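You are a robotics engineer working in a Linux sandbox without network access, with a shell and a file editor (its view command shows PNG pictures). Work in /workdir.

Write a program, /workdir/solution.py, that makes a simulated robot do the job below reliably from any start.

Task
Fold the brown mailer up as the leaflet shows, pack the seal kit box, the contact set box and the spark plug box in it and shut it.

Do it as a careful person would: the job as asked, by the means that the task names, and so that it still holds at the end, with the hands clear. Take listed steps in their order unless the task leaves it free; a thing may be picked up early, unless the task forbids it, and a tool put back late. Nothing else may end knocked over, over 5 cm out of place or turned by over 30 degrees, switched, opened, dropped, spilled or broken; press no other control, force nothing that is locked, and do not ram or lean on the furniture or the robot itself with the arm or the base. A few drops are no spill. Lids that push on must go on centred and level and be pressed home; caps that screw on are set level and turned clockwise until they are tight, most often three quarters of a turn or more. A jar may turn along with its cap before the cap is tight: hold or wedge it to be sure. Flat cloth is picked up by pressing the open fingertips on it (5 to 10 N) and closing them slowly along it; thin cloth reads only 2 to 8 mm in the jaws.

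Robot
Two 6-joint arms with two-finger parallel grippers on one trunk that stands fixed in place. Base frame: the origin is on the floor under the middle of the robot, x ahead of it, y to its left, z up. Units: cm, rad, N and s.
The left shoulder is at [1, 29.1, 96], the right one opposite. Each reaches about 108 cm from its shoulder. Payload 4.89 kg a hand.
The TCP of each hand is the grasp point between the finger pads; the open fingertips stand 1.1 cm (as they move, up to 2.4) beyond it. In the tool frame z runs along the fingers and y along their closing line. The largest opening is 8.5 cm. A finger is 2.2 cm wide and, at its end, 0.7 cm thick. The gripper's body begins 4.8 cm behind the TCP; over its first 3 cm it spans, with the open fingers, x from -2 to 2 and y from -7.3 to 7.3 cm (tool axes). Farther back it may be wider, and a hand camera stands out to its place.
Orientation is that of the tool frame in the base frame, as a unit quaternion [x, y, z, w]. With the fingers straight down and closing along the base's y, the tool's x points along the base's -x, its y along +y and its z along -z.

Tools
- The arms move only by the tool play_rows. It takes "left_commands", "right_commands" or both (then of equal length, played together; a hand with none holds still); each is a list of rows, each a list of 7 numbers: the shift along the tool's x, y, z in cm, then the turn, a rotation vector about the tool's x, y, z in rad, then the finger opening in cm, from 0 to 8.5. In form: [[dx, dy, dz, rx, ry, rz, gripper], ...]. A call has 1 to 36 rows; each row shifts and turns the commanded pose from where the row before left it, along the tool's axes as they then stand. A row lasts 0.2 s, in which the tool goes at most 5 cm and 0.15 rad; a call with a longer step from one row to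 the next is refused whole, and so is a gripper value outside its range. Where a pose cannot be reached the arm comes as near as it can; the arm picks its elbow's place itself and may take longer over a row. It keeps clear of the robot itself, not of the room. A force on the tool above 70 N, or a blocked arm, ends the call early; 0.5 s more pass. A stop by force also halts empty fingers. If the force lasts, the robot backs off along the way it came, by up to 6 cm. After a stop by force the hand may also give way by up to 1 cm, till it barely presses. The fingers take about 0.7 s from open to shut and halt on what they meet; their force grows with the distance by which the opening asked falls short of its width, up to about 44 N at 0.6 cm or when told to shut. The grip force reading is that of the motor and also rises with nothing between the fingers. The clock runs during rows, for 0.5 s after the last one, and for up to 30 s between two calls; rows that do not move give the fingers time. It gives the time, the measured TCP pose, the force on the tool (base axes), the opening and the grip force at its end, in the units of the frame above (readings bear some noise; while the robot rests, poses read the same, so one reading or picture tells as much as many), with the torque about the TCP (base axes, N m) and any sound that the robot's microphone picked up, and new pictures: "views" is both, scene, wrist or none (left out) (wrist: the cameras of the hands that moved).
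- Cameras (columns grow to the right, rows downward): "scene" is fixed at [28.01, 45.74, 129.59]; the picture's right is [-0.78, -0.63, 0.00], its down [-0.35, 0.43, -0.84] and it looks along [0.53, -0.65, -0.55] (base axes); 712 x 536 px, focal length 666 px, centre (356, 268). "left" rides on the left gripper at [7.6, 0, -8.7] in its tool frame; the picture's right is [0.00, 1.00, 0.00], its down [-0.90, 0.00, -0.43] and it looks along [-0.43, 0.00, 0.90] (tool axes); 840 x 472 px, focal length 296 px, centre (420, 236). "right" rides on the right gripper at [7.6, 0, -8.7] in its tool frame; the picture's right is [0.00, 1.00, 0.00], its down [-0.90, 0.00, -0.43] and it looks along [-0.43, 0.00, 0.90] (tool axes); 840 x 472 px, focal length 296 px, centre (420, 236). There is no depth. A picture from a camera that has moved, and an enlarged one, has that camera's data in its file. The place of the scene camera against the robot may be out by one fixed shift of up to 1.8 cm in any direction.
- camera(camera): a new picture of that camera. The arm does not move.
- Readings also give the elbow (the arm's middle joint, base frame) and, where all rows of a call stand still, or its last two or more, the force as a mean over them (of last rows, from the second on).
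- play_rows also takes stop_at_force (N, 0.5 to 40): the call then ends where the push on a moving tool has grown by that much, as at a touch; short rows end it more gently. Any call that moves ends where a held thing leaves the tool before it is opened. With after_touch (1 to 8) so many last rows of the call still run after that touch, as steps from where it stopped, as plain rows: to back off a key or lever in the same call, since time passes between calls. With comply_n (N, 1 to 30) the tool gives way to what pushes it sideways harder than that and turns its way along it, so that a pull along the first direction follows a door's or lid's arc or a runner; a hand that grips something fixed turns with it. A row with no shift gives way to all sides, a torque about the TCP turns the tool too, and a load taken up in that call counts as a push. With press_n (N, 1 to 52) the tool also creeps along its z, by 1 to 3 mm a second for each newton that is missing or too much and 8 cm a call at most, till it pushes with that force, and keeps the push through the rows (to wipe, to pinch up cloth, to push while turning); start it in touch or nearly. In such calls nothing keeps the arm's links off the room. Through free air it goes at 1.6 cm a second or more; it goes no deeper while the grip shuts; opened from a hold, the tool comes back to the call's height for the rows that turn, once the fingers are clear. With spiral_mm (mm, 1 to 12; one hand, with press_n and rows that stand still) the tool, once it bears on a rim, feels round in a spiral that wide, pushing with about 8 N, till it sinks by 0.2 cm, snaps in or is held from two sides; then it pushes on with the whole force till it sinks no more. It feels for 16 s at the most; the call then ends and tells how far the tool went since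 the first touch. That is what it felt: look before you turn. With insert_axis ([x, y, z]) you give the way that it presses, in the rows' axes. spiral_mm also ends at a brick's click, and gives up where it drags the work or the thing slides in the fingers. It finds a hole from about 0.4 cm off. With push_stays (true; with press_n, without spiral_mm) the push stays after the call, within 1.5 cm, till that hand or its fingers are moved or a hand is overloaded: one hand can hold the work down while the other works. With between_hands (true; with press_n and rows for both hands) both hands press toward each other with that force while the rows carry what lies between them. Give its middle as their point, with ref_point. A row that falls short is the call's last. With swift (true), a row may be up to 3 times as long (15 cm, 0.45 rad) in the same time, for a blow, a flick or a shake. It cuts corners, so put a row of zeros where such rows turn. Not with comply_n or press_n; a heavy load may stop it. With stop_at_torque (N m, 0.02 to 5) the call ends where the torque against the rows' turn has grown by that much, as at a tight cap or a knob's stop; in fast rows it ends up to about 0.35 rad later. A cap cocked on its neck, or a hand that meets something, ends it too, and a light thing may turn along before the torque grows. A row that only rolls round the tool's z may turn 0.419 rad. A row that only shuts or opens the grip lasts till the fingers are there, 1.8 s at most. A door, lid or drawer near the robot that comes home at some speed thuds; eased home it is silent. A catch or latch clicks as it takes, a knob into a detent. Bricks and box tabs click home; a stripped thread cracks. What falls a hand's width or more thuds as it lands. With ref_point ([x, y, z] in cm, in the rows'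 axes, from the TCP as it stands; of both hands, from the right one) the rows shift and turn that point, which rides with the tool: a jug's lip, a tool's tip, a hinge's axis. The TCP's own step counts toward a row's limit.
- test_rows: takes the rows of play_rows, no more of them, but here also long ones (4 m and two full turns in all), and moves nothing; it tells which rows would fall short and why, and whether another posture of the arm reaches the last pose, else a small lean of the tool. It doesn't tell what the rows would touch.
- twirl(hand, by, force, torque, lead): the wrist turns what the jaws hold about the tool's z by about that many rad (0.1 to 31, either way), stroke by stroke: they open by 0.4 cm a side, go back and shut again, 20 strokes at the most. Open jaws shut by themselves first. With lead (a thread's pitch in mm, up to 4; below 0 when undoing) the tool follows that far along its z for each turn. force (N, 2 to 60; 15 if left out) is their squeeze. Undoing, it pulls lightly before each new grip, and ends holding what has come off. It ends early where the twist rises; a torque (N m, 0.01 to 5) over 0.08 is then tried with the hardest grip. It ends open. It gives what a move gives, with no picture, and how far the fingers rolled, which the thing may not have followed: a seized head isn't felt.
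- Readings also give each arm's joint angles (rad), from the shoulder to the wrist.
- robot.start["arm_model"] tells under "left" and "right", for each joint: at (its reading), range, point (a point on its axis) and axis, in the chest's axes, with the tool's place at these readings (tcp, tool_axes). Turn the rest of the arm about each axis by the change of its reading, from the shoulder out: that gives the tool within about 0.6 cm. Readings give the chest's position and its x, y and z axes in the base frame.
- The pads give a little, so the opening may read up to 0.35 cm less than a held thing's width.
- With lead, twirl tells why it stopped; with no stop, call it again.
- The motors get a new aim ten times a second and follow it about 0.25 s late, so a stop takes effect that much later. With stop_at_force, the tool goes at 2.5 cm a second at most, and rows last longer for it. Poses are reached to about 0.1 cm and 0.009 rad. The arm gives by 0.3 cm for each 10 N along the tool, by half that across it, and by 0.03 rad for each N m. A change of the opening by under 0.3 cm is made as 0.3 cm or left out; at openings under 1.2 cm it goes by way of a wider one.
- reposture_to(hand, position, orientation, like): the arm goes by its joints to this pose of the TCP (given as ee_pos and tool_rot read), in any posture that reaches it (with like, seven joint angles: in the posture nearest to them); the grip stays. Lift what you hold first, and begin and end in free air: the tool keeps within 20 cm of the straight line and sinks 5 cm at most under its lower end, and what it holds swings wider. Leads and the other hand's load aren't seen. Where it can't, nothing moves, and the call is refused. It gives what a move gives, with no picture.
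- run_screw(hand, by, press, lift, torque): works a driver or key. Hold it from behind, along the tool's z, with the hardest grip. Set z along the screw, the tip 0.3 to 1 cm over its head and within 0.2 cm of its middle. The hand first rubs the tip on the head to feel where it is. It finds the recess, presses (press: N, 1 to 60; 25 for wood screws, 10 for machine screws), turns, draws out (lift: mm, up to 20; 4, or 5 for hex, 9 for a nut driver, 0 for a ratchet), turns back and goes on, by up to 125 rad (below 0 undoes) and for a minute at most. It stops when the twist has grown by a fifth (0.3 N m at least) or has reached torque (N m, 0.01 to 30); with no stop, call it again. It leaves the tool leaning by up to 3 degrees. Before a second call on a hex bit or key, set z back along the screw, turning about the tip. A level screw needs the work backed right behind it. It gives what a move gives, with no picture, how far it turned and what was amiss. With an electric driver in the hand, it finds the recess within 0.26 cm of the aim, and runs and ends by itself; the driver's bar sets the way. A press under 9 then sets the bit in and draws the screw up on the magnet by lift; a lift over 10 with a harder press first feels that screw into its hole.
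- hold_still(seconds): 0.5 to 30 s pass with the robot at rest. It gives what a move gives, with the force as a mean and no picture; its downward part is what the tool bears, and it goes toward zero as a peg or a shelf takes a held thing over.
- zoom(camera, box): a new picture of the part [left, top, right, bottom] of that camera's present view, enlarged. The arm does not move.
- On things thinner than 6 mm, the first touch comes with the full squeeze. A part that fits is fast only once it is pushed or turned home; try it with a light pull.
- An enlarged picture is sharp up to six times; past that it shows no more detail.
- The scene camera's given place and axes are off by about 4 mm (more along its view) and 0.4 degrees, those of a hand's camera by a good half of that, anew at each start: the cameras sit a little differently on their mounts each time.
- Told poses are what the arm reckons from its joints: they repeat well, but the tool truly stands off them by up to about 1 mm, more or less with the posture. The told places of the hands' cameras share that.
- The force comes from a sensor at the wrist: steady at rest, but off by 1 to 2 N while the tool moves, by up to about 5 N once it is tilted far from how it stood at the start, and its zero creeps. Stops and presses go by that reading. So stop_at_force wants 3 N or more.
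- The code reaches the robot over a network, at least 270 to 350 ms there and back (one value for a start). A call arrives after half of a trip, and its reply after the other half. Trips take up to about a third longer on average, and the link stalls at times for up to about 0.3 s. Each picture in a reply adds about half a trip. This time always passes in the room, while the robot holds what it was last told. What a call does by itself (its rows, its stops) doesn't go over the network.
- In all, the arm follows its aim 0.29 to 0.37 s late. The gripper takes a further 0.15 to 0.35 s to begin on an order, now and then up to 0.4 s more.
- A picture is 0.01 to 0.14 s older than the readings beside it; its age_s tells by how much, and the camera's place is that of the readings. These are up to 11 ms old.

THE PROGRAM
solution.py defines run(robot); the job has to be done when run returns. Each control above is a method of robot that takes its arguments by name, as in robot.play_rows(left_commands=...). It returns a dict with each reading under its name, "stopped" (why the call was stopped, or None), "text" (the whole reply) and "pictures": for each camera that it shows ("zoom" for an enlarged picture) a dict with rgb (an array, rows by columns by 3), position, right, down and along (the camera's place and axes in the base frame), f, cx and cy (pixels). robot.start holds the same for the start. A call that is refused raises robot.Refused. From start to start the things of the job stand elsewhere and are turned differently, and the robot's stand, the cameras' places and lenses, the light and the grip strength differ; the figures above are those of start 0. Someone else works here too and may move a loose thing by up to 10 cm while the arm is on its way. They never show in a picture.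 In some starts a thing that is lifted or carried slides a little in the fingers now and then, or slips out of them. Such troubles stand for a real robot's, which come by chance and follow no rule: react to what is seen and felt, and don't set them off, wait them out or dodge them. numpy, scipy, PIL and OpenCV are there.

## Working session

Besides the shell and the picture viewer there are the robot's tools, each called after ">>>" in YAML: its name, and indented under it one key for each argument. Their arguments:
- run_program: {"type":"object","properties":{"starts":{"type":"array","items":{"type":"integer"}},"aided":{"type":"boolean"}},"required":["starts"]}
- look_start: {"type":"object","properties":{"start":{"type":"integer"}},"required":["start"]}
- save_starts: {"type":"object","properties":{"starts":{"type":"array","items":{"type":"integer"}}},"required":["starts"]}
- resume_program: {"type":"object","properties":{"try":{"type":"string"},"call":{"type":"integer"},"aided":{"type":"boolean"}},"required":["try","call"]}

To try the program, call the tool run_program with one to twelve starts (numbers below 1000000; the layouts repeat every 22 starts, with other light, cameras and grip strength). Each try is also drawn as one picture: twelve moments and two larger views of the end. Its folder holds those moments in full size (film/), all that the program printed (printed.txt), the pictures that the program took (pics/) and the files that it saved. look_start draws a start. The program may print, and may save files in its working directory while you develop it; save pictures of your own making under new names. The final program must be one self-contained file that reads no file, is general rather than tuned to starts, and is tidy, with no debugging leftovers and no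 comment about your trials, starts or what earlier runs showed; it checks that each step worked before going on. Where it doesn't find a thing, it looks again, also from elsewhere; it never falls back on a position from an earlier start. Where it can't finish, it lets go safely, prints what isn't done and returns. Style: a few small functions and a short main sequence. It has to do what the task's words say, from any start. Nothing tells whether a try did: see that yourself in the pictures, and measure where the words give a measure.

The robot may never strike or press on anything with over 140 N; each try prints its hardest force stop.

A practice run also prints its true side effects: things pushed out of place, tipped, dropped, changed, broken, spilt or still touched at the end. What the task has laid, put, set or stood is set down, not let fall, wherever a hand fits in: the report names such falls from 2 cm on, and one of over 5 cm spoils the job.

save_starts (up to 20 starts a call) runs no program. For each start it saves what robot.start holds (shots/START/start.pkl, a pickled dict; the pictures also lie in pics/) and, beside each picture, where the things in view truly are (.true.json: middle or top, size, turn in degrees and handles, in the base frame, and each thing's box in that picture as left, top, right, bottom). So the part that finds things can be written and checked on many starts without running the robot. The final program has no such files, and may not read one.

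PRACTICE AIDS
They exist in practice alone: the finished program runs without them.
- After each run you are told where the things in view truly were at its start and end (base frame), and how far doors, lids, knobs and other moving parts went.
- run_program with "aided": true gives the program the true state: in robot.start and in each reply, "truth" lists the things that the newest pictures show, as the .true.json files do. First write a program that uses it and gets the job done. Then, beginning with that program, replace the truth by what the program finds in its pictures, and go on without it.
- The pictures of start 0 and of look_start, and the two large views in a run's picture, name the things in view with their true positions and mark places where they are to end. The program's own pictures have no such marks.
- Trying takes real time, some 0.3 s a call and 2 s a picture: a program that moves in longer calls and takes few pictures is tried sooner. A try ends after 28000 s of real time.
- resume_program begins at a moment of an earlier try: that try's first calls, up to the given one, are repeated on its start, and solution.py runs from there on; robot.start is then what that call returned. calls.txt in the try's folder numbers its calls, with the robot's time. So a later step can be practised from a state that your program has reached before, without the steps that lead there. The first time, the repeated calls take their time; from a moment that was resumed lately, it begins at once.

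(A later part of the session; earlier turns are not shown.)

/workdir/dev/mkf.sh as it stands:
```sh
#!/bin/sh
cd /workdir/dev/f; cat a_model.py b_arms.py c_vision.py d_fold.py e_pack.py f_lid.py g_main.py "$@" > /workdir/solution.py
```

```bash
cd /workdir/dev/f; cat f_lid.py g_main.py z_log.py z_truth.py
```

```text
# ---------------------------------------------------------------- the lid

def edge_on(name, u, v, slant, grip, short=0, rows=1, **folds):
    """The jaws astride a panel, the fingers lying in its plane; slant is their angle to the panel's u."""
    point, axes = outside(name, u, v, **folds)
    along, shut = -axes @ vec(cos(slant), sin(slant), 0), -axes[:, 2]
    return Way(point - shut * BOARD / 2 - along * (short + 2.36), np.c_[np.cross(shut, along), shut, along], grip, rows)


def crease_flaps(job):
    """Fold the tuck while the other hand pinches the lid; then take one wing in each hand and fold both."""
    arms, stand = job.arms, {"back": 89, "lid": job.folds["lid"]}

    def lid(grip, short=0, rows=1):
        return edge_on("lid", 19.4, 7, 62, grip, short, rows, **stand)

    def wing(angle, grip=0, short=0, rows=1):
        return edge_on("wing", 17.3, 10.2, 48, grip, short, rows, wing=angle, **stand)

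    def tuck(angle):
        return touch("tuck", 26.5, 0, tool(*blend(angle, [0, 110], [-2, -8]), 15), tuck=angle, **stand)

    job.approach([at((2, 14, 26), tool(0, 20)), at((13, 6, 25), tool(-4, 20))],
                 mirrored([at((4, 24, 20), tool(10, 40, -60), 7), lid(7, 9)]))
    arms.move(aide=mirrored([lid(7, 0, 4)]))
    arms.move(aide=mirrored([lid(0, 0, 2)]))
    job.expect(0.15 < arms.width("right") < 0.7, "the lid is not between the jaws")
    arms.move([at((13.5, 0, 23), tool(-4, 15)), tuck(-20)])
    arms.move([tuck(a) for a in range(0, 113, 14)], step=1.2)
    arms.move([tuck(90), tuck(60), at((6, 4, 25), tool(0, 20)), at((6, 20, 23), tool(10, 35, -50), 4),
               wing(0, 4, 8), wing(0, 4, 0, 4)], step=3)
    arms.move([wing(0, rows=2)])
    arms.move(aide=mirrored([lid(2, 0, 2)]))
    arms.move(aide=mirrored([lid(2, 3.5, 3), wing(0, 2, 1.5, 3), wing(0, 2, 0, 2)]))
    arms.move(aide=mirrored([wing(0, rows=2)]))
    job.expect(all(0.15 < arms.width(hand) < 0.7 for hand in HANDS), "a wing is not between the jaws")
    arms.both([wing(a) for a in (15, 30, 45, 60, 75, 90)] + [wing(90, rows=3), wing(75), wing(60), wing(45)], swing=0.1)
    arms.both([wing(45, 2.5, rows=2)])
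    arms.both([wing(45, 2.5, 8, 4)])


def lid_corner(angle, along, out=0, off=0, rows=1):
    """Open jaws over the crease of a wing: one finger holds the wing in, the other one lies on the lid."""
    axes = outside("lid", 0, 0, back=89, lid=angle)[1]
    point = outside("wing", 11.4 + along, 11.3, back=89, lid=angle, wing=100)[0] + vec(0, out, 0) - axes[:, 2] * off
    inward, shut = axes @ vec(0, -cos(25), sin(25)), -axes @ vec(0, sin(25), cos(25))
    fingers = inward * sin(66) - axes[:, 0] * cos(66)
    across = np.cross(shut, fingers)
    return at(point, np.c_[across, shut, fingers], 3, rows, (1.07 * np.sign(across @ inward), -1.5, 0))


def shut_lid(job):
    """Bring the lid down with the wings held in, steer the tuck in behind the front wall and press the lid home.

    The lid would spring open again, so one hand always keeps it down while the other one changes its place.
    """
    arms, start, grip, stopper = job.arms, job.folds["lid"], 3.6, tool(16, -34, 90)

    def tuck(lid, angle, radius, lean=-25):
        point = outside("tuck", 22.4 + radius, 0, back=89, lid=lid, tuck=angle)[0]
        return at(point, tool(lean, 0, -90), grip, spot=(0, -grip / 2, 0))

    def top(lid, behind, lean, rows=1):
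        point = outside("lid", 22.4 - behind, 0, back=89, lid=lid)[0]
        return at(point, tool(lean, 0, -90), grip, rows, (0, grip / 2, 0))

    def backstop(gap, z=3.5, rows=1):
        return touch("back", 5.65 + z, 0, stopper, gap, rows, back=89)

    leave = [lid_corner(58, 6.6, 2, 0.3, 2), lid_corner(58, 7, 8, 2)]
    job.approach([lid_corner(start, 9, 9)], mirrored([lid_corner(start, 9, 9)]))
    arms.both([lid_corner(start, 8.3, 3.5)])
    arms.both([lid_corner(start, 8.3)], step=0.5)
    arms.both([lid_corner(a, *blend(a, [-16, 25, 58], [8.3, 6.9, 6.6])) for a in np.linspace(start, 58, 8)[1:]]
              + [lid_corner(58, 6.6, 0.5, rows=2)], step=1, swing=0.1)
    arms.move(leave + [at((-2, 16, 20), tool(0, 20, -90), grip), at((-4, 0, 19), tool(-10, 0, -90), grip),
                       tuck(42, 56, 2.5, -16)])
    arms.move([tuck(50, 56, 2.6, -20), tuck(57, 60, 2.7)], step=0.7)
    arms.move(aide=mirrored(leave) + [at((12, -12, 10), stopper), backstop(2.5, 5), backstop(0.1, rows=3)])
    arms.move([tuck(57, a, 2.7) for a in (78, 90, 104, 117)]
              + [tuck(63, 117, 2.7, -27), tuck(68, 115, 2.4, -27), tuck(73, 110, 2)], step=0.55)
    arms.move([top(76, 2.2, -10), top(80, 2, 0), top(86, 1.8, 3), top(93, 1.8, 3, 3)], step=0.5, swing=0.1)
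    arms.move([at((-5.5, 0, 10), tool(0, 0, -90), grip, 4), at((-6, 20, 16), tool())],
              [backstop(2.5, 5, 3), at((10, -18, 14), tool(0, -10, 45))])


# ---------------------------------------------------------------- the job

VIEW = at((-3, 22, 25), tool())


class Job:
    """The arms, and what is known of the things on the table."""

    def __init__(self, robot):
        self.robot, self.arms = robot, Arms(robot)
        self.folds = {name: 0.0 for name in PANELS}
        self.boxes, self.edge, self.pictures = {}, None, {}

    @staticmethod
    def expect(condition, trouble):
        if not condition:
            raise Trouble(trouble)

    def picture(self, hand):
        return self.robot.camera(camera=hand)["pictures"][hand]

    def approach(self, lead, aide, side=1):
        self.arms.move(lead, aide, side)
        self.expect(self.in_place(HANDS), "the mailer has been moved")

    def park(self, frame=None):
        arms = self.arms
        frame = vec(*arms.frame[:2], 0) if frame is None else frame
        ways = {}
        for hand, side in HANDS.items():
            view, = [VIEW] if side > 0 else mirrored([VIEW])
            ways[hand] = [view._replace(grip=arms.grip[hand] if arms.holds(hand) else 0, rows=4)]
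        arms.play(ways, frame, step=4.8)
        arms.catch_up()


def attempt(job, what, action, done, tries=3, folds=None):
    """Do a step until it is seen to be done; folds are the angles that it should leave."""
    for _ in range(tries):
        if done():
            return
        try:
            action()
        except Trouble as trouble:
            print(f"{what}: {trouble}")
            job.arms.let_go()
        job.look(folds)
    job.expect(done(), what)


def fold(job, what, action, slack, **folds):
    attempt(job, what, action, lambda: all(job.folds[name] > angle - slack for name, angle in folds.items()), folds=folds)


def lay_out(job):
    attempt(job, "feel the table", lambda: feel_table(job), lambda: TABLE not in job.arms.table.values())
    goal = work_place(job)
    for name in BOXES:
        attempt(job, f"move the {name} out of the way", lambda: put_aside(job, name, goal),
                lambda: not in_the_way(outline(job.find(name)), job.arms.frame, goal) and not too_far(job.find(name)))
    attempt(job, "lay the blank out", lambda: slide_blank(job, goal),
            lambda: np.all(np.abs(wrap(job.arms.frame - goal)) < (0.8, 1.5, 2)), 6)
    job.calibrate()


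def fold_up(job):
    fold(job, "crease the walls", lambda: start_walls(job), 18, front=43, back=38)
    fold(job, "fold the back wall", lambda: fold_back_wall(job), 25, back=84, lid=-16, back_ear=-33, back_ear_r=-33)
    fold(job, "fold the front wall", lambda: fold_front_wall(job), 25, front=86, front_ear=-33, front_ear_r=-33)
    for hand, side in HANDS.items():
        fold(job, f"fold the {hand} ears in", lambda: fold_ears(job, side), 32,
             **{sided(name, side): 92 for name in ("front_ear", "back_ear")})
    for hand, side in HANDS.items():
        fold(job, f"roll the {hand} wall in", lambda: roll_side(job, side), 25,
             **{sided(name, side): 90 for name in ("outer", "top", "inner")})


def packed(job, name):
    u, v = to_frame(job.arms.frame, outline(job.boxes[name])).T
    return np.all((u > -5.1) & (u < 5.6) & (np.abs(v) < 8.4))


def fill_and_shut(job):
    for name in BOXES:
        attempt(job, f"pack the {name}", lambda: pack(job, name), lambda: packed(job, name), 5)
    fold(job, "fold the wings and the tuck", lambda: crease_flaps(job), 22, wing=45, wing_r=45, tuck=55)
    fold(job, "shut the lid", lambda: shut_lid(job), 8, lid=90, wing=89, wing_r=89, tuck=90)


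def run(robot):
    job = Job(robot)
    try:
        job.survey()
        lay_out(job)
        fold_up(job)
        fill_and_shut(job)
        print("The mailer is folded, packed and shut.")
    except (Trouble, robot.Refused) as trouble:
        print(f"Not done, from this step on: {trouble}")
        job.arms.let_go()


# ======== dev: logging
import pickle, sys, time, traceback
LOG = open('log.txt', 'w')
def log(*a):
    print(*[str(np.round(x, 2).tolist()).replace(' ', '') if isinstance(x, np.ndarray) else (round(x, 2) if isinstance(x, float) else x) for x in a], file=LOG, flush=True)
TN = {'front wall': 'front', 'back wall': 'back', 'lid': 'lid', 'tuck flap': 'tuck'}
for _a, _b in (('left', ''), ('right', '_r')):
    for _k, _v in {'front ear': 'front_ear', 'back ear': 'back_ear', 'lid wing': 'wing', 'outer wall': 'outer', 'wall top': 'top', 'inner wall': 'inner'}.items(): TN[_a + ' ' + _k] = _v + _b
def where():
    f = sys._getframe(2)
    while f and f.f_code.co_name in ('play', 'move', 'both', 'approach', 'picture', 'in_place', '<dictcomp>', '<listcomp>', '<genexpr>', 'camera', 'play_rows', 'park', 'look', 'find'): last = f; f = f.f_back
    return f'{f.f_code.co_name}:{f.f_lineno - f.f_code.co_firstlineno}' if f else '?'
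class Spy:
    def __init__(s, robot):
        s.r = robot; s.start = robot.start; s.Refused = robot.Refused; s.n = 0; s.job = None; s.truth = {}; s.fresh = set(); s.take(robot.start); s.fake = type(robot).__name__ == 'Fake'
    def take(s, r):
        for t in r.get('truth', []): k = t['name'].replace('brown mailer ', ''); s.truth[k] = t; s.fresh.add(k)
    def play_rows(s, **k):
        w = where()
        if s.fake: s.r.tag = w; s.r.job = s.job
        r = s.r.play_rows(**k); s.n += 1; a = s.job.arms; out = []; Y = yawed(a.frame[2])
        for h in HANDS:
            out.append(h[0].upper()); g = r[h + '_gripper_width']
            if h + '_commands' in k:
                p = vec(*r[h + '_ee_pos']) + Rotation.from_quat(r[h + '_tool_rot']).as_matrix()[:, 2] * finger_length(g)
                out.append((Y.T @ (p - vec(*a.frame[:2], 74))).round(1))
            out.append('F' + str((Y.T @ vec(*r[h + '_wrist_force'])).round().astype(int).tolist()).replace(' ', ''))
            if g > .1: out.append('g%.2f/%.0f' % (g, r[h + '_gripper_force']))
        extra = [l[:150] for l in r['text'].split('\n') if 'heard' in l or 'short' in l]
        log(s.n, w, 't%.0f' % r['t'], *out, (r['stopped'] or '')[:110], *extra)
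        return r
    def camera(s, **k):
        w = where(); r = s.r.camera(**k); s.n += 1; s.take(r)
        if not s.fake:
            a = s.job.arms; c = k['camera']
            P = dict(r['pictures'][c]); P['png'] = cv2.imencode('.png', P.pop('rgb'))[1]
            P.update(where=w, n=s.n, hand=c, truth={t['name'].replace('brown mailer ', ''): t for t in r.get('truth', [])}, frame=a.frame.copy(), folds=dict(s.job.folds), table=dict(a.table),
                     tool=(r.get(c + '_ee_pos') or a.reply.get(c + '_ee_pos'), r.get(c + '_tool_rot') or a.reply.get(c + '_tool_rot')))
            pickle.dump(P, open('p%03d.pkl' % s.n, 'wb'))
        return r
    def zoom(s, **k):
        r = s.r.zoom(**k); s.n += 1; s.take(r)
        if not s.fake: pickle.dump({t['name'].replace('brown mailer ', ''): t for t in r.get('truth', [])}, open('t%03d.pkl' % s.n, 'wb'))
        return r
    def __getattr__(s, k): return getattr(s.r, k)
    def state(s):
        m = s.truth.get('brown mailer')
        return (vec(*m['centre'][:2], wrap(m['yaw'] + 90)) if m else None), {TN[k]: t['now'] for k, t in s.truth.items() if 'now' in t}
def brief(f): return ' '.join('%s=%.0f' % (k.replace('_ear', 'E').replace('_r', 'R'), a) for k, a in f.items() if abs(a) > 1.5)
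_init = Job.__init__
def _init2(self, robot): _init(self, robot); robot.job = self
Job.__init__ = _init2
_print = print
def print(*a, **k):
    if 'file' not in k: log('PRINT', *a)
    _print(*a, **k)
_run = run
def run(robot):
    try: _run(Spy(robot))
    except Exception: log(traceback.format_exc()); raise


# ======== dev: truth in place of vision
EDGES = [57,57,47,47,57,62,57,52,52,57,57,57,57,52,57,42,42,47,52,52,46,52]
MAILERS = [(67.4,-10.3),(66.4,4.2),(60,.1),(60.2,12.8),(70.9,.5),(73.5,4.7),(74.7,1.3),(69.5,6),(65.1,5),(75.5,4.8),(75.7,-7.6),(77.8,-3),(74.2,-10.7),(64.5,8.5),(78.4,17.2),(57.5,-.3),(55.6,2.8),(61.1,11.3),(69.5,13.8),(69.6,-10.5),(76.6,0),(66.4,9)]
def _boxes(self):
    for name in BOXES:
        t = self.robot.truth.get(name)
        if t and not (self.robot.fake and name in self.boxes): self.boxes[name] = Box(vec(*t['centre'][:2], t['yaw']), BOXES[name][0], round(t['centre'][2] - 74 - BOXES[name][0][2] / 2, 1))
def _look(self, expected=None, frame=None):
    self.park(frame); self.robot.fresh = set(); self.folds.update(expected or {})
    self.pictures = {h: self.picture(h) for h in HANDS}
    if self.robot.fake and self.edge: return
    self.robot.zoom(camera='scene', box=[0, 0, 20, 20])
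    f, folds = self.robot.state(); folds = {k: a for k, a in folds.items() if k in [TN.get(n) for n in self.robot.fresh]}; self.arms.frame = f; self.folds.update(folds); _boxes(self)
    log('   ', f, brief({k: a for k, a in folds.items()}), '| stale:', *[v for k, v in TN.items() if k not in self.robot.fresh and v in (expected or {})])
def _survey(self):
    _look(self, None, vec(66, 0, 0))
    self.edge = EDGES[int(np.argmin([np.hypot(*(self.arms.frame[:2] - m)) for m in MAILERS]))]
def _find(self, name, hand=None):
    if hand: self.picture(hand); _boxes(self); log('   ', name, self.boxes[name].pose)
    return self.boxes[name]
def _in_place(self, hands):
    for h in hands: self.picture(h)
    if self.robot.fake: return True
    f, _ = self.robot.state()
    return np.abs(wrap(f - self.arms.frame))[:2].max() < .6
def _calibrate(self):
    for way in (at((4, 25, 25), tool(0, 0, -75)), at((12, 21, 25), tool(0, 0, -150))):
        self.arms.both([way], step=4.8)
        for h in HANDS: self.picture(h)
    self.arms.both([at((4, 25, 25), tool(0, 0, -75)), VIEW], step=4.8)
Job.look, Job.survey, Job.find, Job.in_place, Job.calibrate = _look, _survey, _find, _in_place, _calibrate
def _bare(self, pts):
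    return np.all((pts[:, 0] < np.where(pts[:, 1] < -30, 100, max(92, self.edge + 44))) & (np.abs(pts[:, 1]) < 53)) and not any(np.linalg.norm(pts - b.pose[:2], axis=1).min() < 2.5 for b in self.boxes.values())
Job.bare = _bare
def fold(job, what, action, slack, **folds):
    action(); job.look(folds)
    bad = [n for n, a in folds.items() if job.folds[n] < a - slack]
    if bad: print('FAILED', what, bad); action(); job.look(folds); job.expect(all(job.folds[n] >= a - slack for n, a in folds.items()), what)
```

```bash
cd /workdir/dev; ./mkf.sh z_log.py z_truth.py; python -c "import ast;ast.parse(open('/workdir/solution.py').read())"
```

```text
(no output)
```

>>> run_program:
  starts: [20,13,5,16]
  aided: true

```text
start 20: the program ran to its end; ended at 404 s after 185 calls; force stops 1, the hardest at 85 N; side effects: none; picture: runs/031_start20/film.png
truly, at the start (base frame, cm): brown mailer middle [76.6, 0.0, 74.1], turned 31.0 degrees; seal kit box middle [68.6, -25.4, 74.9], turned -113.0 degrees; brown mailer inside top [76.4, 0.4, 74.3], turned 31.0 degrees; contact set box middle [80.6, -21.9, 74.9], turned -91.0 degrees; spark plug box middle [76.5, 40.3, 75.1], turned 89.0 degrees; brown mailer tuck flap middle [63.7, 21.4, 74.1], turned to -0.0 degrees (shut 90.0, open 0.0); brown mailer left front ear middle [70.8, -13.4, 74.1], turned to -0.0 degrees (shut 90.0, open 0.0); brown mailer right lid wing middle [77.0, 20.2, 74.1], turned to 0.0 degrees (shut 90.0, open 0.0); brown mailer lid middle [67.8, 14.5, 74.1], turned to -0.0 degrees (shut 90.0, open 0.0); brown mailer left inner wall middle [60.3, -9.9, 74.1], turned to 0.0 degrees (shut 90.0, open 0.0); brown mailer left wall top middle [63.0, -8.3, 74.1], turned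 to 0.0 degrees (shut 90.0, open 0.0); brown mailer left outer wall middle [65.7, -6.6, 74.1], turned to -0.0 degrees (shut 90.0, open 0.0); brown mailer left lid wing middle [58.5, 9.0, 74.1], turned to 0.0 degrees (shut 90.0, open 0.0); brown mailer back wall middle [72.2, 7.4, 74.1], turned to -0.0 degrees (shut 90.0, open 0.0); brown mailer right back ear middle [82.5, 13.5, 74.1], turned to 0.0 degrees (shut 90.0, open 0.0); brown mailer front wall middle [81.1, -7.2, 74.1], turned to 0.0 degrees (shut 90.0, open 0.0)
truly, at the end (base frame, cm): brown mailer middle [62.4, 4.0, 74.1], turned -90.0 degrees; brown mailer inside top [62.8, 4.0, 74.3], turned -90.0 degrees; contact set box middle [80.6, -21.9, 74.9], turned -91.0 degrees; spark plug box middle [76.5, 40.3, 75.1], turned 89.0 degrees; brown mailer tuck flap middle [74.4, 4.1, 92.3], turned to 0.1 degrees (shut 90.0, open 0.0); brown mailer right lid wing middle [71.4, -6.8, 85.0], turned to -0.8 degrees (shut 90.0, open 0.0); brown mailer lid middle [71.2, 4.1, 84.9], turned to -13.9 degrees (shut 90.0, open 0.0); brown mailer right back ear middle [66.1, -5.6, 77.3], turned to 87.2 degrees (shut 90.0, open 0.0); brown mailer right front ear middle [59.1, -5.6, 77.1], turned to 88.4 degrees (shut 90.0, open 0.0); brown mailer left lid wing middle [71.1, 14.9, 85.0], turned to 1.1 degrees (shut 90.0, open 0.0); brown mailer front wall middle [56.5, 4.0, 77.0], turned to 85.5 degrees (shut 90.0, open 0.0); brown mailer back wall middle [68.5, 4.1, 77.0], turned to 80.3 degrees (shut 90.0, open 0.0); brown mailer left wall top middle [62.3, 17.6, 78.9], turned to 41.6 degrees (shut 90.0, open 0.0); brown mailer left inner wall middle [62.3, 15.1, 80.7], turned to 58.2 degrees (shut 90.0, open 0.0); brown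 mailer right outer wall middle [62.5, -8.7, 74.2], turned to 0.0 degrees (shut 90.0, open 0.0); brown mailer right wall top middle [62.5, -12.0, 74.2], turned to -0.0 degrees (shut 90.0, open 0.0)
truly, parts that move: brown mailer tuck flap turns from 90 (shut) to 0 (open) degrees: -0 at the start, -0 to 0.1 on the way, 0.1 at the end; brown mailer left front ear turns from 90 (shut) to 0 (open) degrees: -0 at the start, -72.9 to 172 on the way, 89.4 at the end; brown mailer right lid wing turns from 90 (shut) to 0 (open) degrees: 0 at the start, -5.4 to 0.1 on the way, -0.8 at the end; brown mailer lid turns from 90 (shut) to 0 (open) degrees: -0 at the start, -42.3 to 1 on the way, -13.9 at the end; brown mailer left inner wall turns from 90 (shut) to 0 (open) degrees: 0 at the start, 0 to 110.5 on the way, 58.2 at the end; brown mailer left wall top turns from 90 (shut) to 0 (open) degrees: 0 at the start, 0 to 78.3 on the way, 41.6 at the end; brown mailer left outer wall turns from 90 (shut) to 0 (open) degrees: -0 at the start, -0 to 91.1 on the way, 49.5 at the end; brown mailer left lid wing turns from 90 (shut) to 0 (open) degrees: 0 at the start, -2.1 to 1.4 on the way, 1.1 at the end
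FAILED crease the walls ['front']
FAILED roll the left wall in ['outer', 'top', 'inner']
Not done, from this step on: stopped in row 15 (left hand): the force on the tool passed its limit at 85 N (the readings are from after the stop); the commanded pose is now the measured one

start 13: the program ran to its end; ended at 69 s after 39 calls; force stops 0; side effects: none; picture: runs/031_start13/film.png
truly, at the start (base frame, cm): brown mailer middle [64.5, 8.5, 74.1], turned -64.0 degrees; seal kit box middle [88.2, -22.9, 74.9], turned 41.0 degrees; brown mailer inside top [64.9, 8.7, 74.3], turned -64.0 degrees; contact set box middle [99.7, -4.9, 74.9], turned 113.0 degrees; spark plug box middle [87.2, 40.7, 75.1], turned 62.0 degrees; brown mailer left inner wall middle [56.1, 25.7, 74.1], turned to 0.0 degrees (shut 90.0, open 0.0); brown mailer left wall top middle [57.5, 22.9, 74.1], turned to 0.0 degrees (shut 90.0, open 0.0); brown mailer left outer wall middle [58.9, 20.0, 74.1], turned to -0.0 degrees (shut 90.0, open 0.0); brown mailer left back ear middle [66.8, 23.0, 74.1], turned to 0.0 degrees (shut 90.0, open 0.0); brown mailer right front ear middle [62.2, -5.9, 74.1], turned to -0.0 degrees (shut 90.0, open 0.0); brown mailer left front ear middle [51.7, 15.6, 74.1], turned to -0.0 degrees (shut 90.0, open 0.0); brown mailer left lid wing middle [75.1, 25.7, 74.1], turned to 0.0 degrees (shut 90.0, open 0.0); brown mailer right inner wall middle [72.9, -8.7, 74.1], turned to 0.0 degrees (shut 90.0, open 0.0); brown mailer right wall top middle [71.5, -5.9, 74.1], turned to 0.0 degrees (shut 90.0, open 0.0); brown mailer right outer wall middle [70.1, -2.9, 74.1], turned to -0.0 degrees (shut 90.0, open 0.0); brown mailer back wall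 middle [72.2, 12.3, 74.1], turned to -0.0 degrees (shut 90.0, open 0.0)
truly, at the end (base frame, cm): brown mailer middle [64.5, 8.5, 74.1], turned -64.0 degrees; seal kit box middle [88.2, -22.9, 74.9], turned 41.0 degrees; brown mailer inside top [64.9, 8.7, 74.3], turned -64.0 degrees; contact set box middle [99.7, -4.9, 74.9], turned 113.0 degrees; spark plug box middle [87.2, 40.7, 75.1], turned 62.0 degrees; brown mailer left inner wall middle [56.1, 25.7, 74.2], turned to -0.0 degrees (shut 90.0, open 0.0); brown mailer right front ear middle [62.2, -5.9, 74.2], turned to -0.0 degrees (shut 90.0, open 0.0); brown mailer left wall top middle [57.5, 22.9, 74.2], turned to -0.0 degrees (shut 90.0, open 0.0); brown mailer left back ear middle [66.8, 23.0, 74.2], turned to 0.0 degrees (shut 90.0, open 0.0); brown mailer left outer wall middle [58.9, 20.0, 74.2], turned to 0.0 degrees (shut 90.0, open 0.0); brown mailer right inner wall middle [72.9, -8.7, 74.1], turned to -0.0 degrees (shut 90.0, open 0.0); brown mailer right wall top middle [71.5, -5.9, 74.1], turned to -0.0 degrees (shut 90.0, open 0.0); brown mailer right outer wall middle [70.1, -2.9, 74.1], turned to 0.0 degrees (shut 90.0, open 0.0); brown mailer left lid wing middle [75.1, 25.7, 74.1], turned to 0.0 degrees (shut 90.0, open 0.0); brown mailer left front ear middle [51.7, 15.6, 74.2], turned to -0.0 degrees (shut 90.0, open 0.0); brown mailer front wall middle [56.9, 4.8, 74.2], turned to 0.0 degrees (shut 90.0, open 0.0)
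truly, parts that move: brown mailer left inner wall turns from 90 (shut) to 0 (open) degrees: 0 at the start, 0 to 0 on the way, -0 at the end; brown mailer left wall top turns from 90 (shut) to 0 (open) degrees: 0 at the start, 0 to 0 on the way, -0 at the end; brown mailer left outer wall turns from 90 (shut) to 0 (open) degrees: -0 at the start, -0 to -0 on the way, 0 at the end; brown mailer left back ear turns from 90 (shut) to 0 (open) degrees: 0 at the start, 0 to 0 on the way, 0 at the end; brown mailer right front ear turns from 90 (shut) to 0 (open) degrees: -0 at the start, -0 to -0 on the way, -0 at the end; brown mailer left front ear turns from 90 (shut) to 0 (open) degrees: -0 at the start, -0 to -0 on the way, -0 at the end; brown mailer left lid wing turns from 90 (shut) to 0 (open) degrees: 0 at the start, 0 to 0 on the way, 0 at the end; brown mailer right inner wall turns from 90 (shut) to 0 (open) degrees: 0 at the start, 0 to 0 on the way, -0 at the end
Not done, from this step on: feel the table

start 5: the program ran to its end; ended at 368 s after 162 calls; force stops 0; side effects: none; picture: runs/031_start5/film.png
truly, at the start (base frame, cm): brown mailer middle [73.5, 4.7, 74.1], turned -77.0 degrees; seal kit box middle [88.6, -19.9, 74.9], turned -99.0 degrees; brown mailer inside top [73.8, 4.8, 74.3], turned -77.0 degrees; contact set box middle [77.0, -23.2, 74.9], turned -74.0 degrees; spark plug box middle [85.1, 37.1, 75.1], turned -81.0 degrees; brown mailer right front ear middle [67.9, -8.8, 74.1], turned to -0.0 degrees (shut 90.0, open 0.0); brown mailer right inner wall middle [77.7, -14.0, 74.1], turned to 0.0 degrees (shut 90.0, open 0.0); brown mailer right wall top middle [77.0, -10.9, 74.1], turned to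 0.0 degrees (shut 90.0, open 0.0); brown mailer right outer wall middle [76.3, -7.7, 74.1], turned to -0.0 degrees (shut 90.0, open 0.0); brown mailer left front ear middle [62.6, 14.6, 74.1], turned to -0.0 degrees (shut 90.0, open 0.0); brown mailer left inner wall middle [69.3, 23.4, 74.1], turned to 0.0 degrees (shut 90.0, open 0.0); brown mailer left wall top middle [70.0, 20.3, 74.1], turned to 0.0 degrees (shut 90.0, open 0.0); brown mailer front wall middle [65.1, 2.9, 74.1], turned to 0.0 degrees (shut 90.0, open 0.0); brown mailer left outer wall middle [70.7, 17.2, 74.1], turned to -0.0 degrees (shut 90.0, open 0.0); brown mailer right back ear middle [84.3, -5.1, 74.1], turned to 0.0 degrees (shut 90.0, open 0.0); brown mailer left back ear middle [79.0, 18.3, 74.1], turned to 0.0 degrees (shut 90.0, open 0.0)
truly, at the end (base frame, cm): brown mailer middle [70.9, 3.8, 74.1], turned -89.0 degrees; seal kit box middle [88.6, -19.9, 74.9], turned -99.0 degrees; brown mailer inside top [71.3, 3.8, 74.3], turned -89.0 degrees; contact set box middle [83.5, -29.6, 74.9], turned 0.0 degrees; spark plug box middle [85.1, 37.1, 75.1], turned -81.0 degrees; brown mailer left lid wing middle [79.5, 14.7, 85.0], turned to 1.1 degrees (shut 90.0, open 0.0); brown mailer left inner wall middle [70.7, 17.3, 80.0], turned to 58.5 degrees (shut 90.0, open 0.0); brown mailer right lid wing middle [79.8, -6.9, 85.0], turned to -0.2 degrees (shut 90.0, open 0.0); brown mailer left wall top middle [70.7, 18.8, 77.4], turned to 36.8 degrees (shut 90.0, open 0.0); brown mailer right front ear middle [67.7, -5.8, 77.1], turned to 87.6 degrees (shut 90.0, open 0.0); brown mailer left front ear middle [67.4, 13.2, 77.1], turned to 90.6 degrees (shut 90.0, open 0.0); brown mailer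 right inner wall middle [71.1, -15.4, 74.2], turned to -0.0 degrees (shut 90.0, open 0.0); brown mailer left outer wall middle [70.7, 16.1, 75.6], turned to 29.9 degrees (shut 90.0, open 0.0); brown mailer left back ear middle [74.4, 13.3, 77.3], turned to 89.9 degrees (shut 90.0, open 0.0); brown mailer tuck flap middle [82.8, 3.9, 92.3], turned to -0.0 degrees (shut 90.0, open 0.0); brown mailer right back ear middle [74.7, -5.8, 77.3], turned to 85.5 degrees (shut 90.0, open 0.0)
truly, parts that move: brown mailer right front ear turns from 90 (shut) to 0 (open) degrees: -0 at the start, -73.3 to 169.2 on the way, 87.6 at the end; brown mailer right inner wall turns from 90 (shut) to 0 (open) degrees: 0 at the start, 0 to 0 on the way, -0 at the end; brown mailer right wall top turns from 90 (shut) to 0 (open) degrees: 0 at the start, 0 to 0 on the way, -0 at the end; brown mailer right outer wall turns from 90 (shut) to 0 (open) degrees: -0 at the start, -0 to 0.9 on the way, 0 at the end; brown mailer left front ear turns from 90 (shut) to 0 (open) degrees: -0 at the start, -72.4 to 172 on the way, 90.6 at the end; brown mailer left inner wall turns from 90 (shut) to 0 (open) degrees: 0 at the start, 0 to 110.3 on the way, 58.5 at the end; brown mailer left wall top turns from 90 (shut) to 0 (open) degrees: 0 at the start, 0 to 73.8 on the way, 36.8 at the end; brown mailer front wall turns from 90 (shut) to 0 (open) degrees: 0 at the start, -0.3 to 159.6 on the way, 86.2 at the end
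FAILED roll the left wall in ['outer', 'top', 'inner']
Not done, from this step on: roll the left wall in

start 16: the program ran to its end; ended at 391 s after 180 calls; force stops 1, the hardest at 70 N; side effects: none; picture: runs/031_start16/film.png
truly, at the start (base frame, cm): brown mailer middle [55.6, 2.8, 74.1], turned -87.0 degrees; seal kit box middle [83.4, -14.2, 74.9], turned -84.0 degrees; brown mailer inside top [56.0, 2.8, 74.3], turned -87.0 degrees; contact set box middle [72.5, -30.7, 74.9], turned 163.0 degrees; spark plug box middle [76.1, 22.4, 75.1], turned -86.0 degrees; brown mailer right inner wall middle [56.6, -16.3, 74.1], turned to 0.0 degrees (shut 90.0, open 0.0); brown mailer left outer wall middle [55.0, 15.5, 74.1], turned to -0.0 degrees (shut 90.0, open 0.0); brown mailer left wall top middle [54.8, 18.8, 74.1], turned to 0.0 degrees (shut 90.0, open 0.0); brown mailer left inner wall middle [54.6, 22.0, 74.1], turned to 0.0 degrees (shut 90.0, open 0.0); brown mailer right wall top middle [56.5, -13.2, 74.1], turned to 0.0 degrees (shut 90.0, open 0.0); brown mailer left front ear middle [46.6, 14.3, 74.1], turned to -0.0 degrees (shut 90.0, open 0.0); brown mailer left back ear middle [63.4, 15.2, 74.1], turned to 0.0 degrees (shut 90.0, open 0.0); brown mailer right outer wall middle [56.3, -9.9, 74.1], turned to -0.0 degrees (shut 90.0, open 0.0); brown mailer right back ear middle [64.7, -8.7, 74.1], turned to 0.0 degrees (shut 90.0, open 0.0); brown mailer right front ear middle [47.9, -9.6, 74.1], turned to -0.0 degrees (shut 90.0, open 0.0); brown mailer front wall middle [47.1, 2.4, 74.1], turned to 0.0 degrees (shut 90.0, open 0.0)
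truly, at the end (base frame, cm): brown mailer middle [61.8, 1.6, 74.1], turned -89.0 degrees; seal kit box middle [83.0, -23.5, 74.9], turned -180.0 degrees; brown mailer inside top [62.2, 1.6, 74.3], turned -89.0 degrees; contact set box middle [72.5, -30.7, 74.9], turned 163.0 degrees; spark plug box middle [80.0, 30.5, 75.1], turned 0.0 degrees; brown mailer tuck flap middle [73.9, 1.7, 92.2], turned to 0.0 degrees (shut 90.0, open 0.0); brown mailer right lid wing middle [70.8, -9.1, 85.0], turned to -1.3 degrees (shut 90.0, open 0.0); brown mailer lid middle [70.6, 1.7, 84.9], turned to -14.6 degrees (shut 90.0, open 0.0); brown mailer right back ear middle [65.6, -8.0, 77.3], turned to 87.6 degrees (shut 90.0, open 0.0); brown mailer right front ear middle [58.5, -8.0, 77.1], turned to 88.3 degrees (shut 90.0, open 0.0); brown mailer front wall middle [55.9, 1.5, 77.0], turned to 85.5 degrees (shut 90.0, open 0.0); brown mailer back wall middle [67.9, 1.7, 77.0], turned to 80.7 degrees (shut 90.0, open 0.0); brown mailer left lid wing middle [70.5, 12.5, 85.0], turned to 1.2 degrees (shut 90.0, open 0.0); brown mailer right outer wall middle [61.9, -11.2, 74.2], turned to 0.0 degrees (shut 90.0, open 0.0); brown mailer left inner wall middle [61.6, 12.8, 80.7], turned to 66.8 degrees (shut 90.0, open 0.0); brown mailer left wall top middle [61.6, 15.2, 78.9], turned to 33.3 degrees (shut 90.0, open 0.0)
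truly, parts that move: brown mailer right inner wall turns from 90 (shut) to 0 (open) degrees: 0 at the start, 0 to 0 on the way, 0 at the end; brown mailer left outer wall turns from 90 (shut) to 0 (open) degrees: -0 at the start, -0 to 91 on the way, 49.3 at the end; brown mailer left wall top turns from 90 (shut) to 0 (open) degrees: 0 at the start, 0 to 63.1 on the way, 33.3 at the end; brown mailer left inner wall turns from 90 (shut) to 0 (open) degrees: 0 at the start, 0 to 117 on the way, 66.8 at the end; brown mailer right wall top turns from 90 (shut) to 0 (open) degrees: 0 at the start, 0 to 0.1 on the way, 0 at the end; brown mailer left front ear turns from 90 (shut) to 0 (open) degrees: -0 at the start, -72.6 to 172 on the way, 89.5 at the end; brown mailer left back ear turns from 90 (shut) to 0 (open) degrees: 0 at the start, -69.3 to 172 on the way, 86.5 at the end; brown mailer right outer wall turns from 90 (shut) to 0 (open) degrees: -0 at the start, -0 to 0.9 on the way, 0 at the end
FAILED crease the walls ['front']
FAILED roll the left wall in ['outer', 'top']
Not done, from this step on: stopped in row 14 (left hand): the force on the tool passed its limit at 70 N (the readings are from after the stop); the commanded pose is now the measured one
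```

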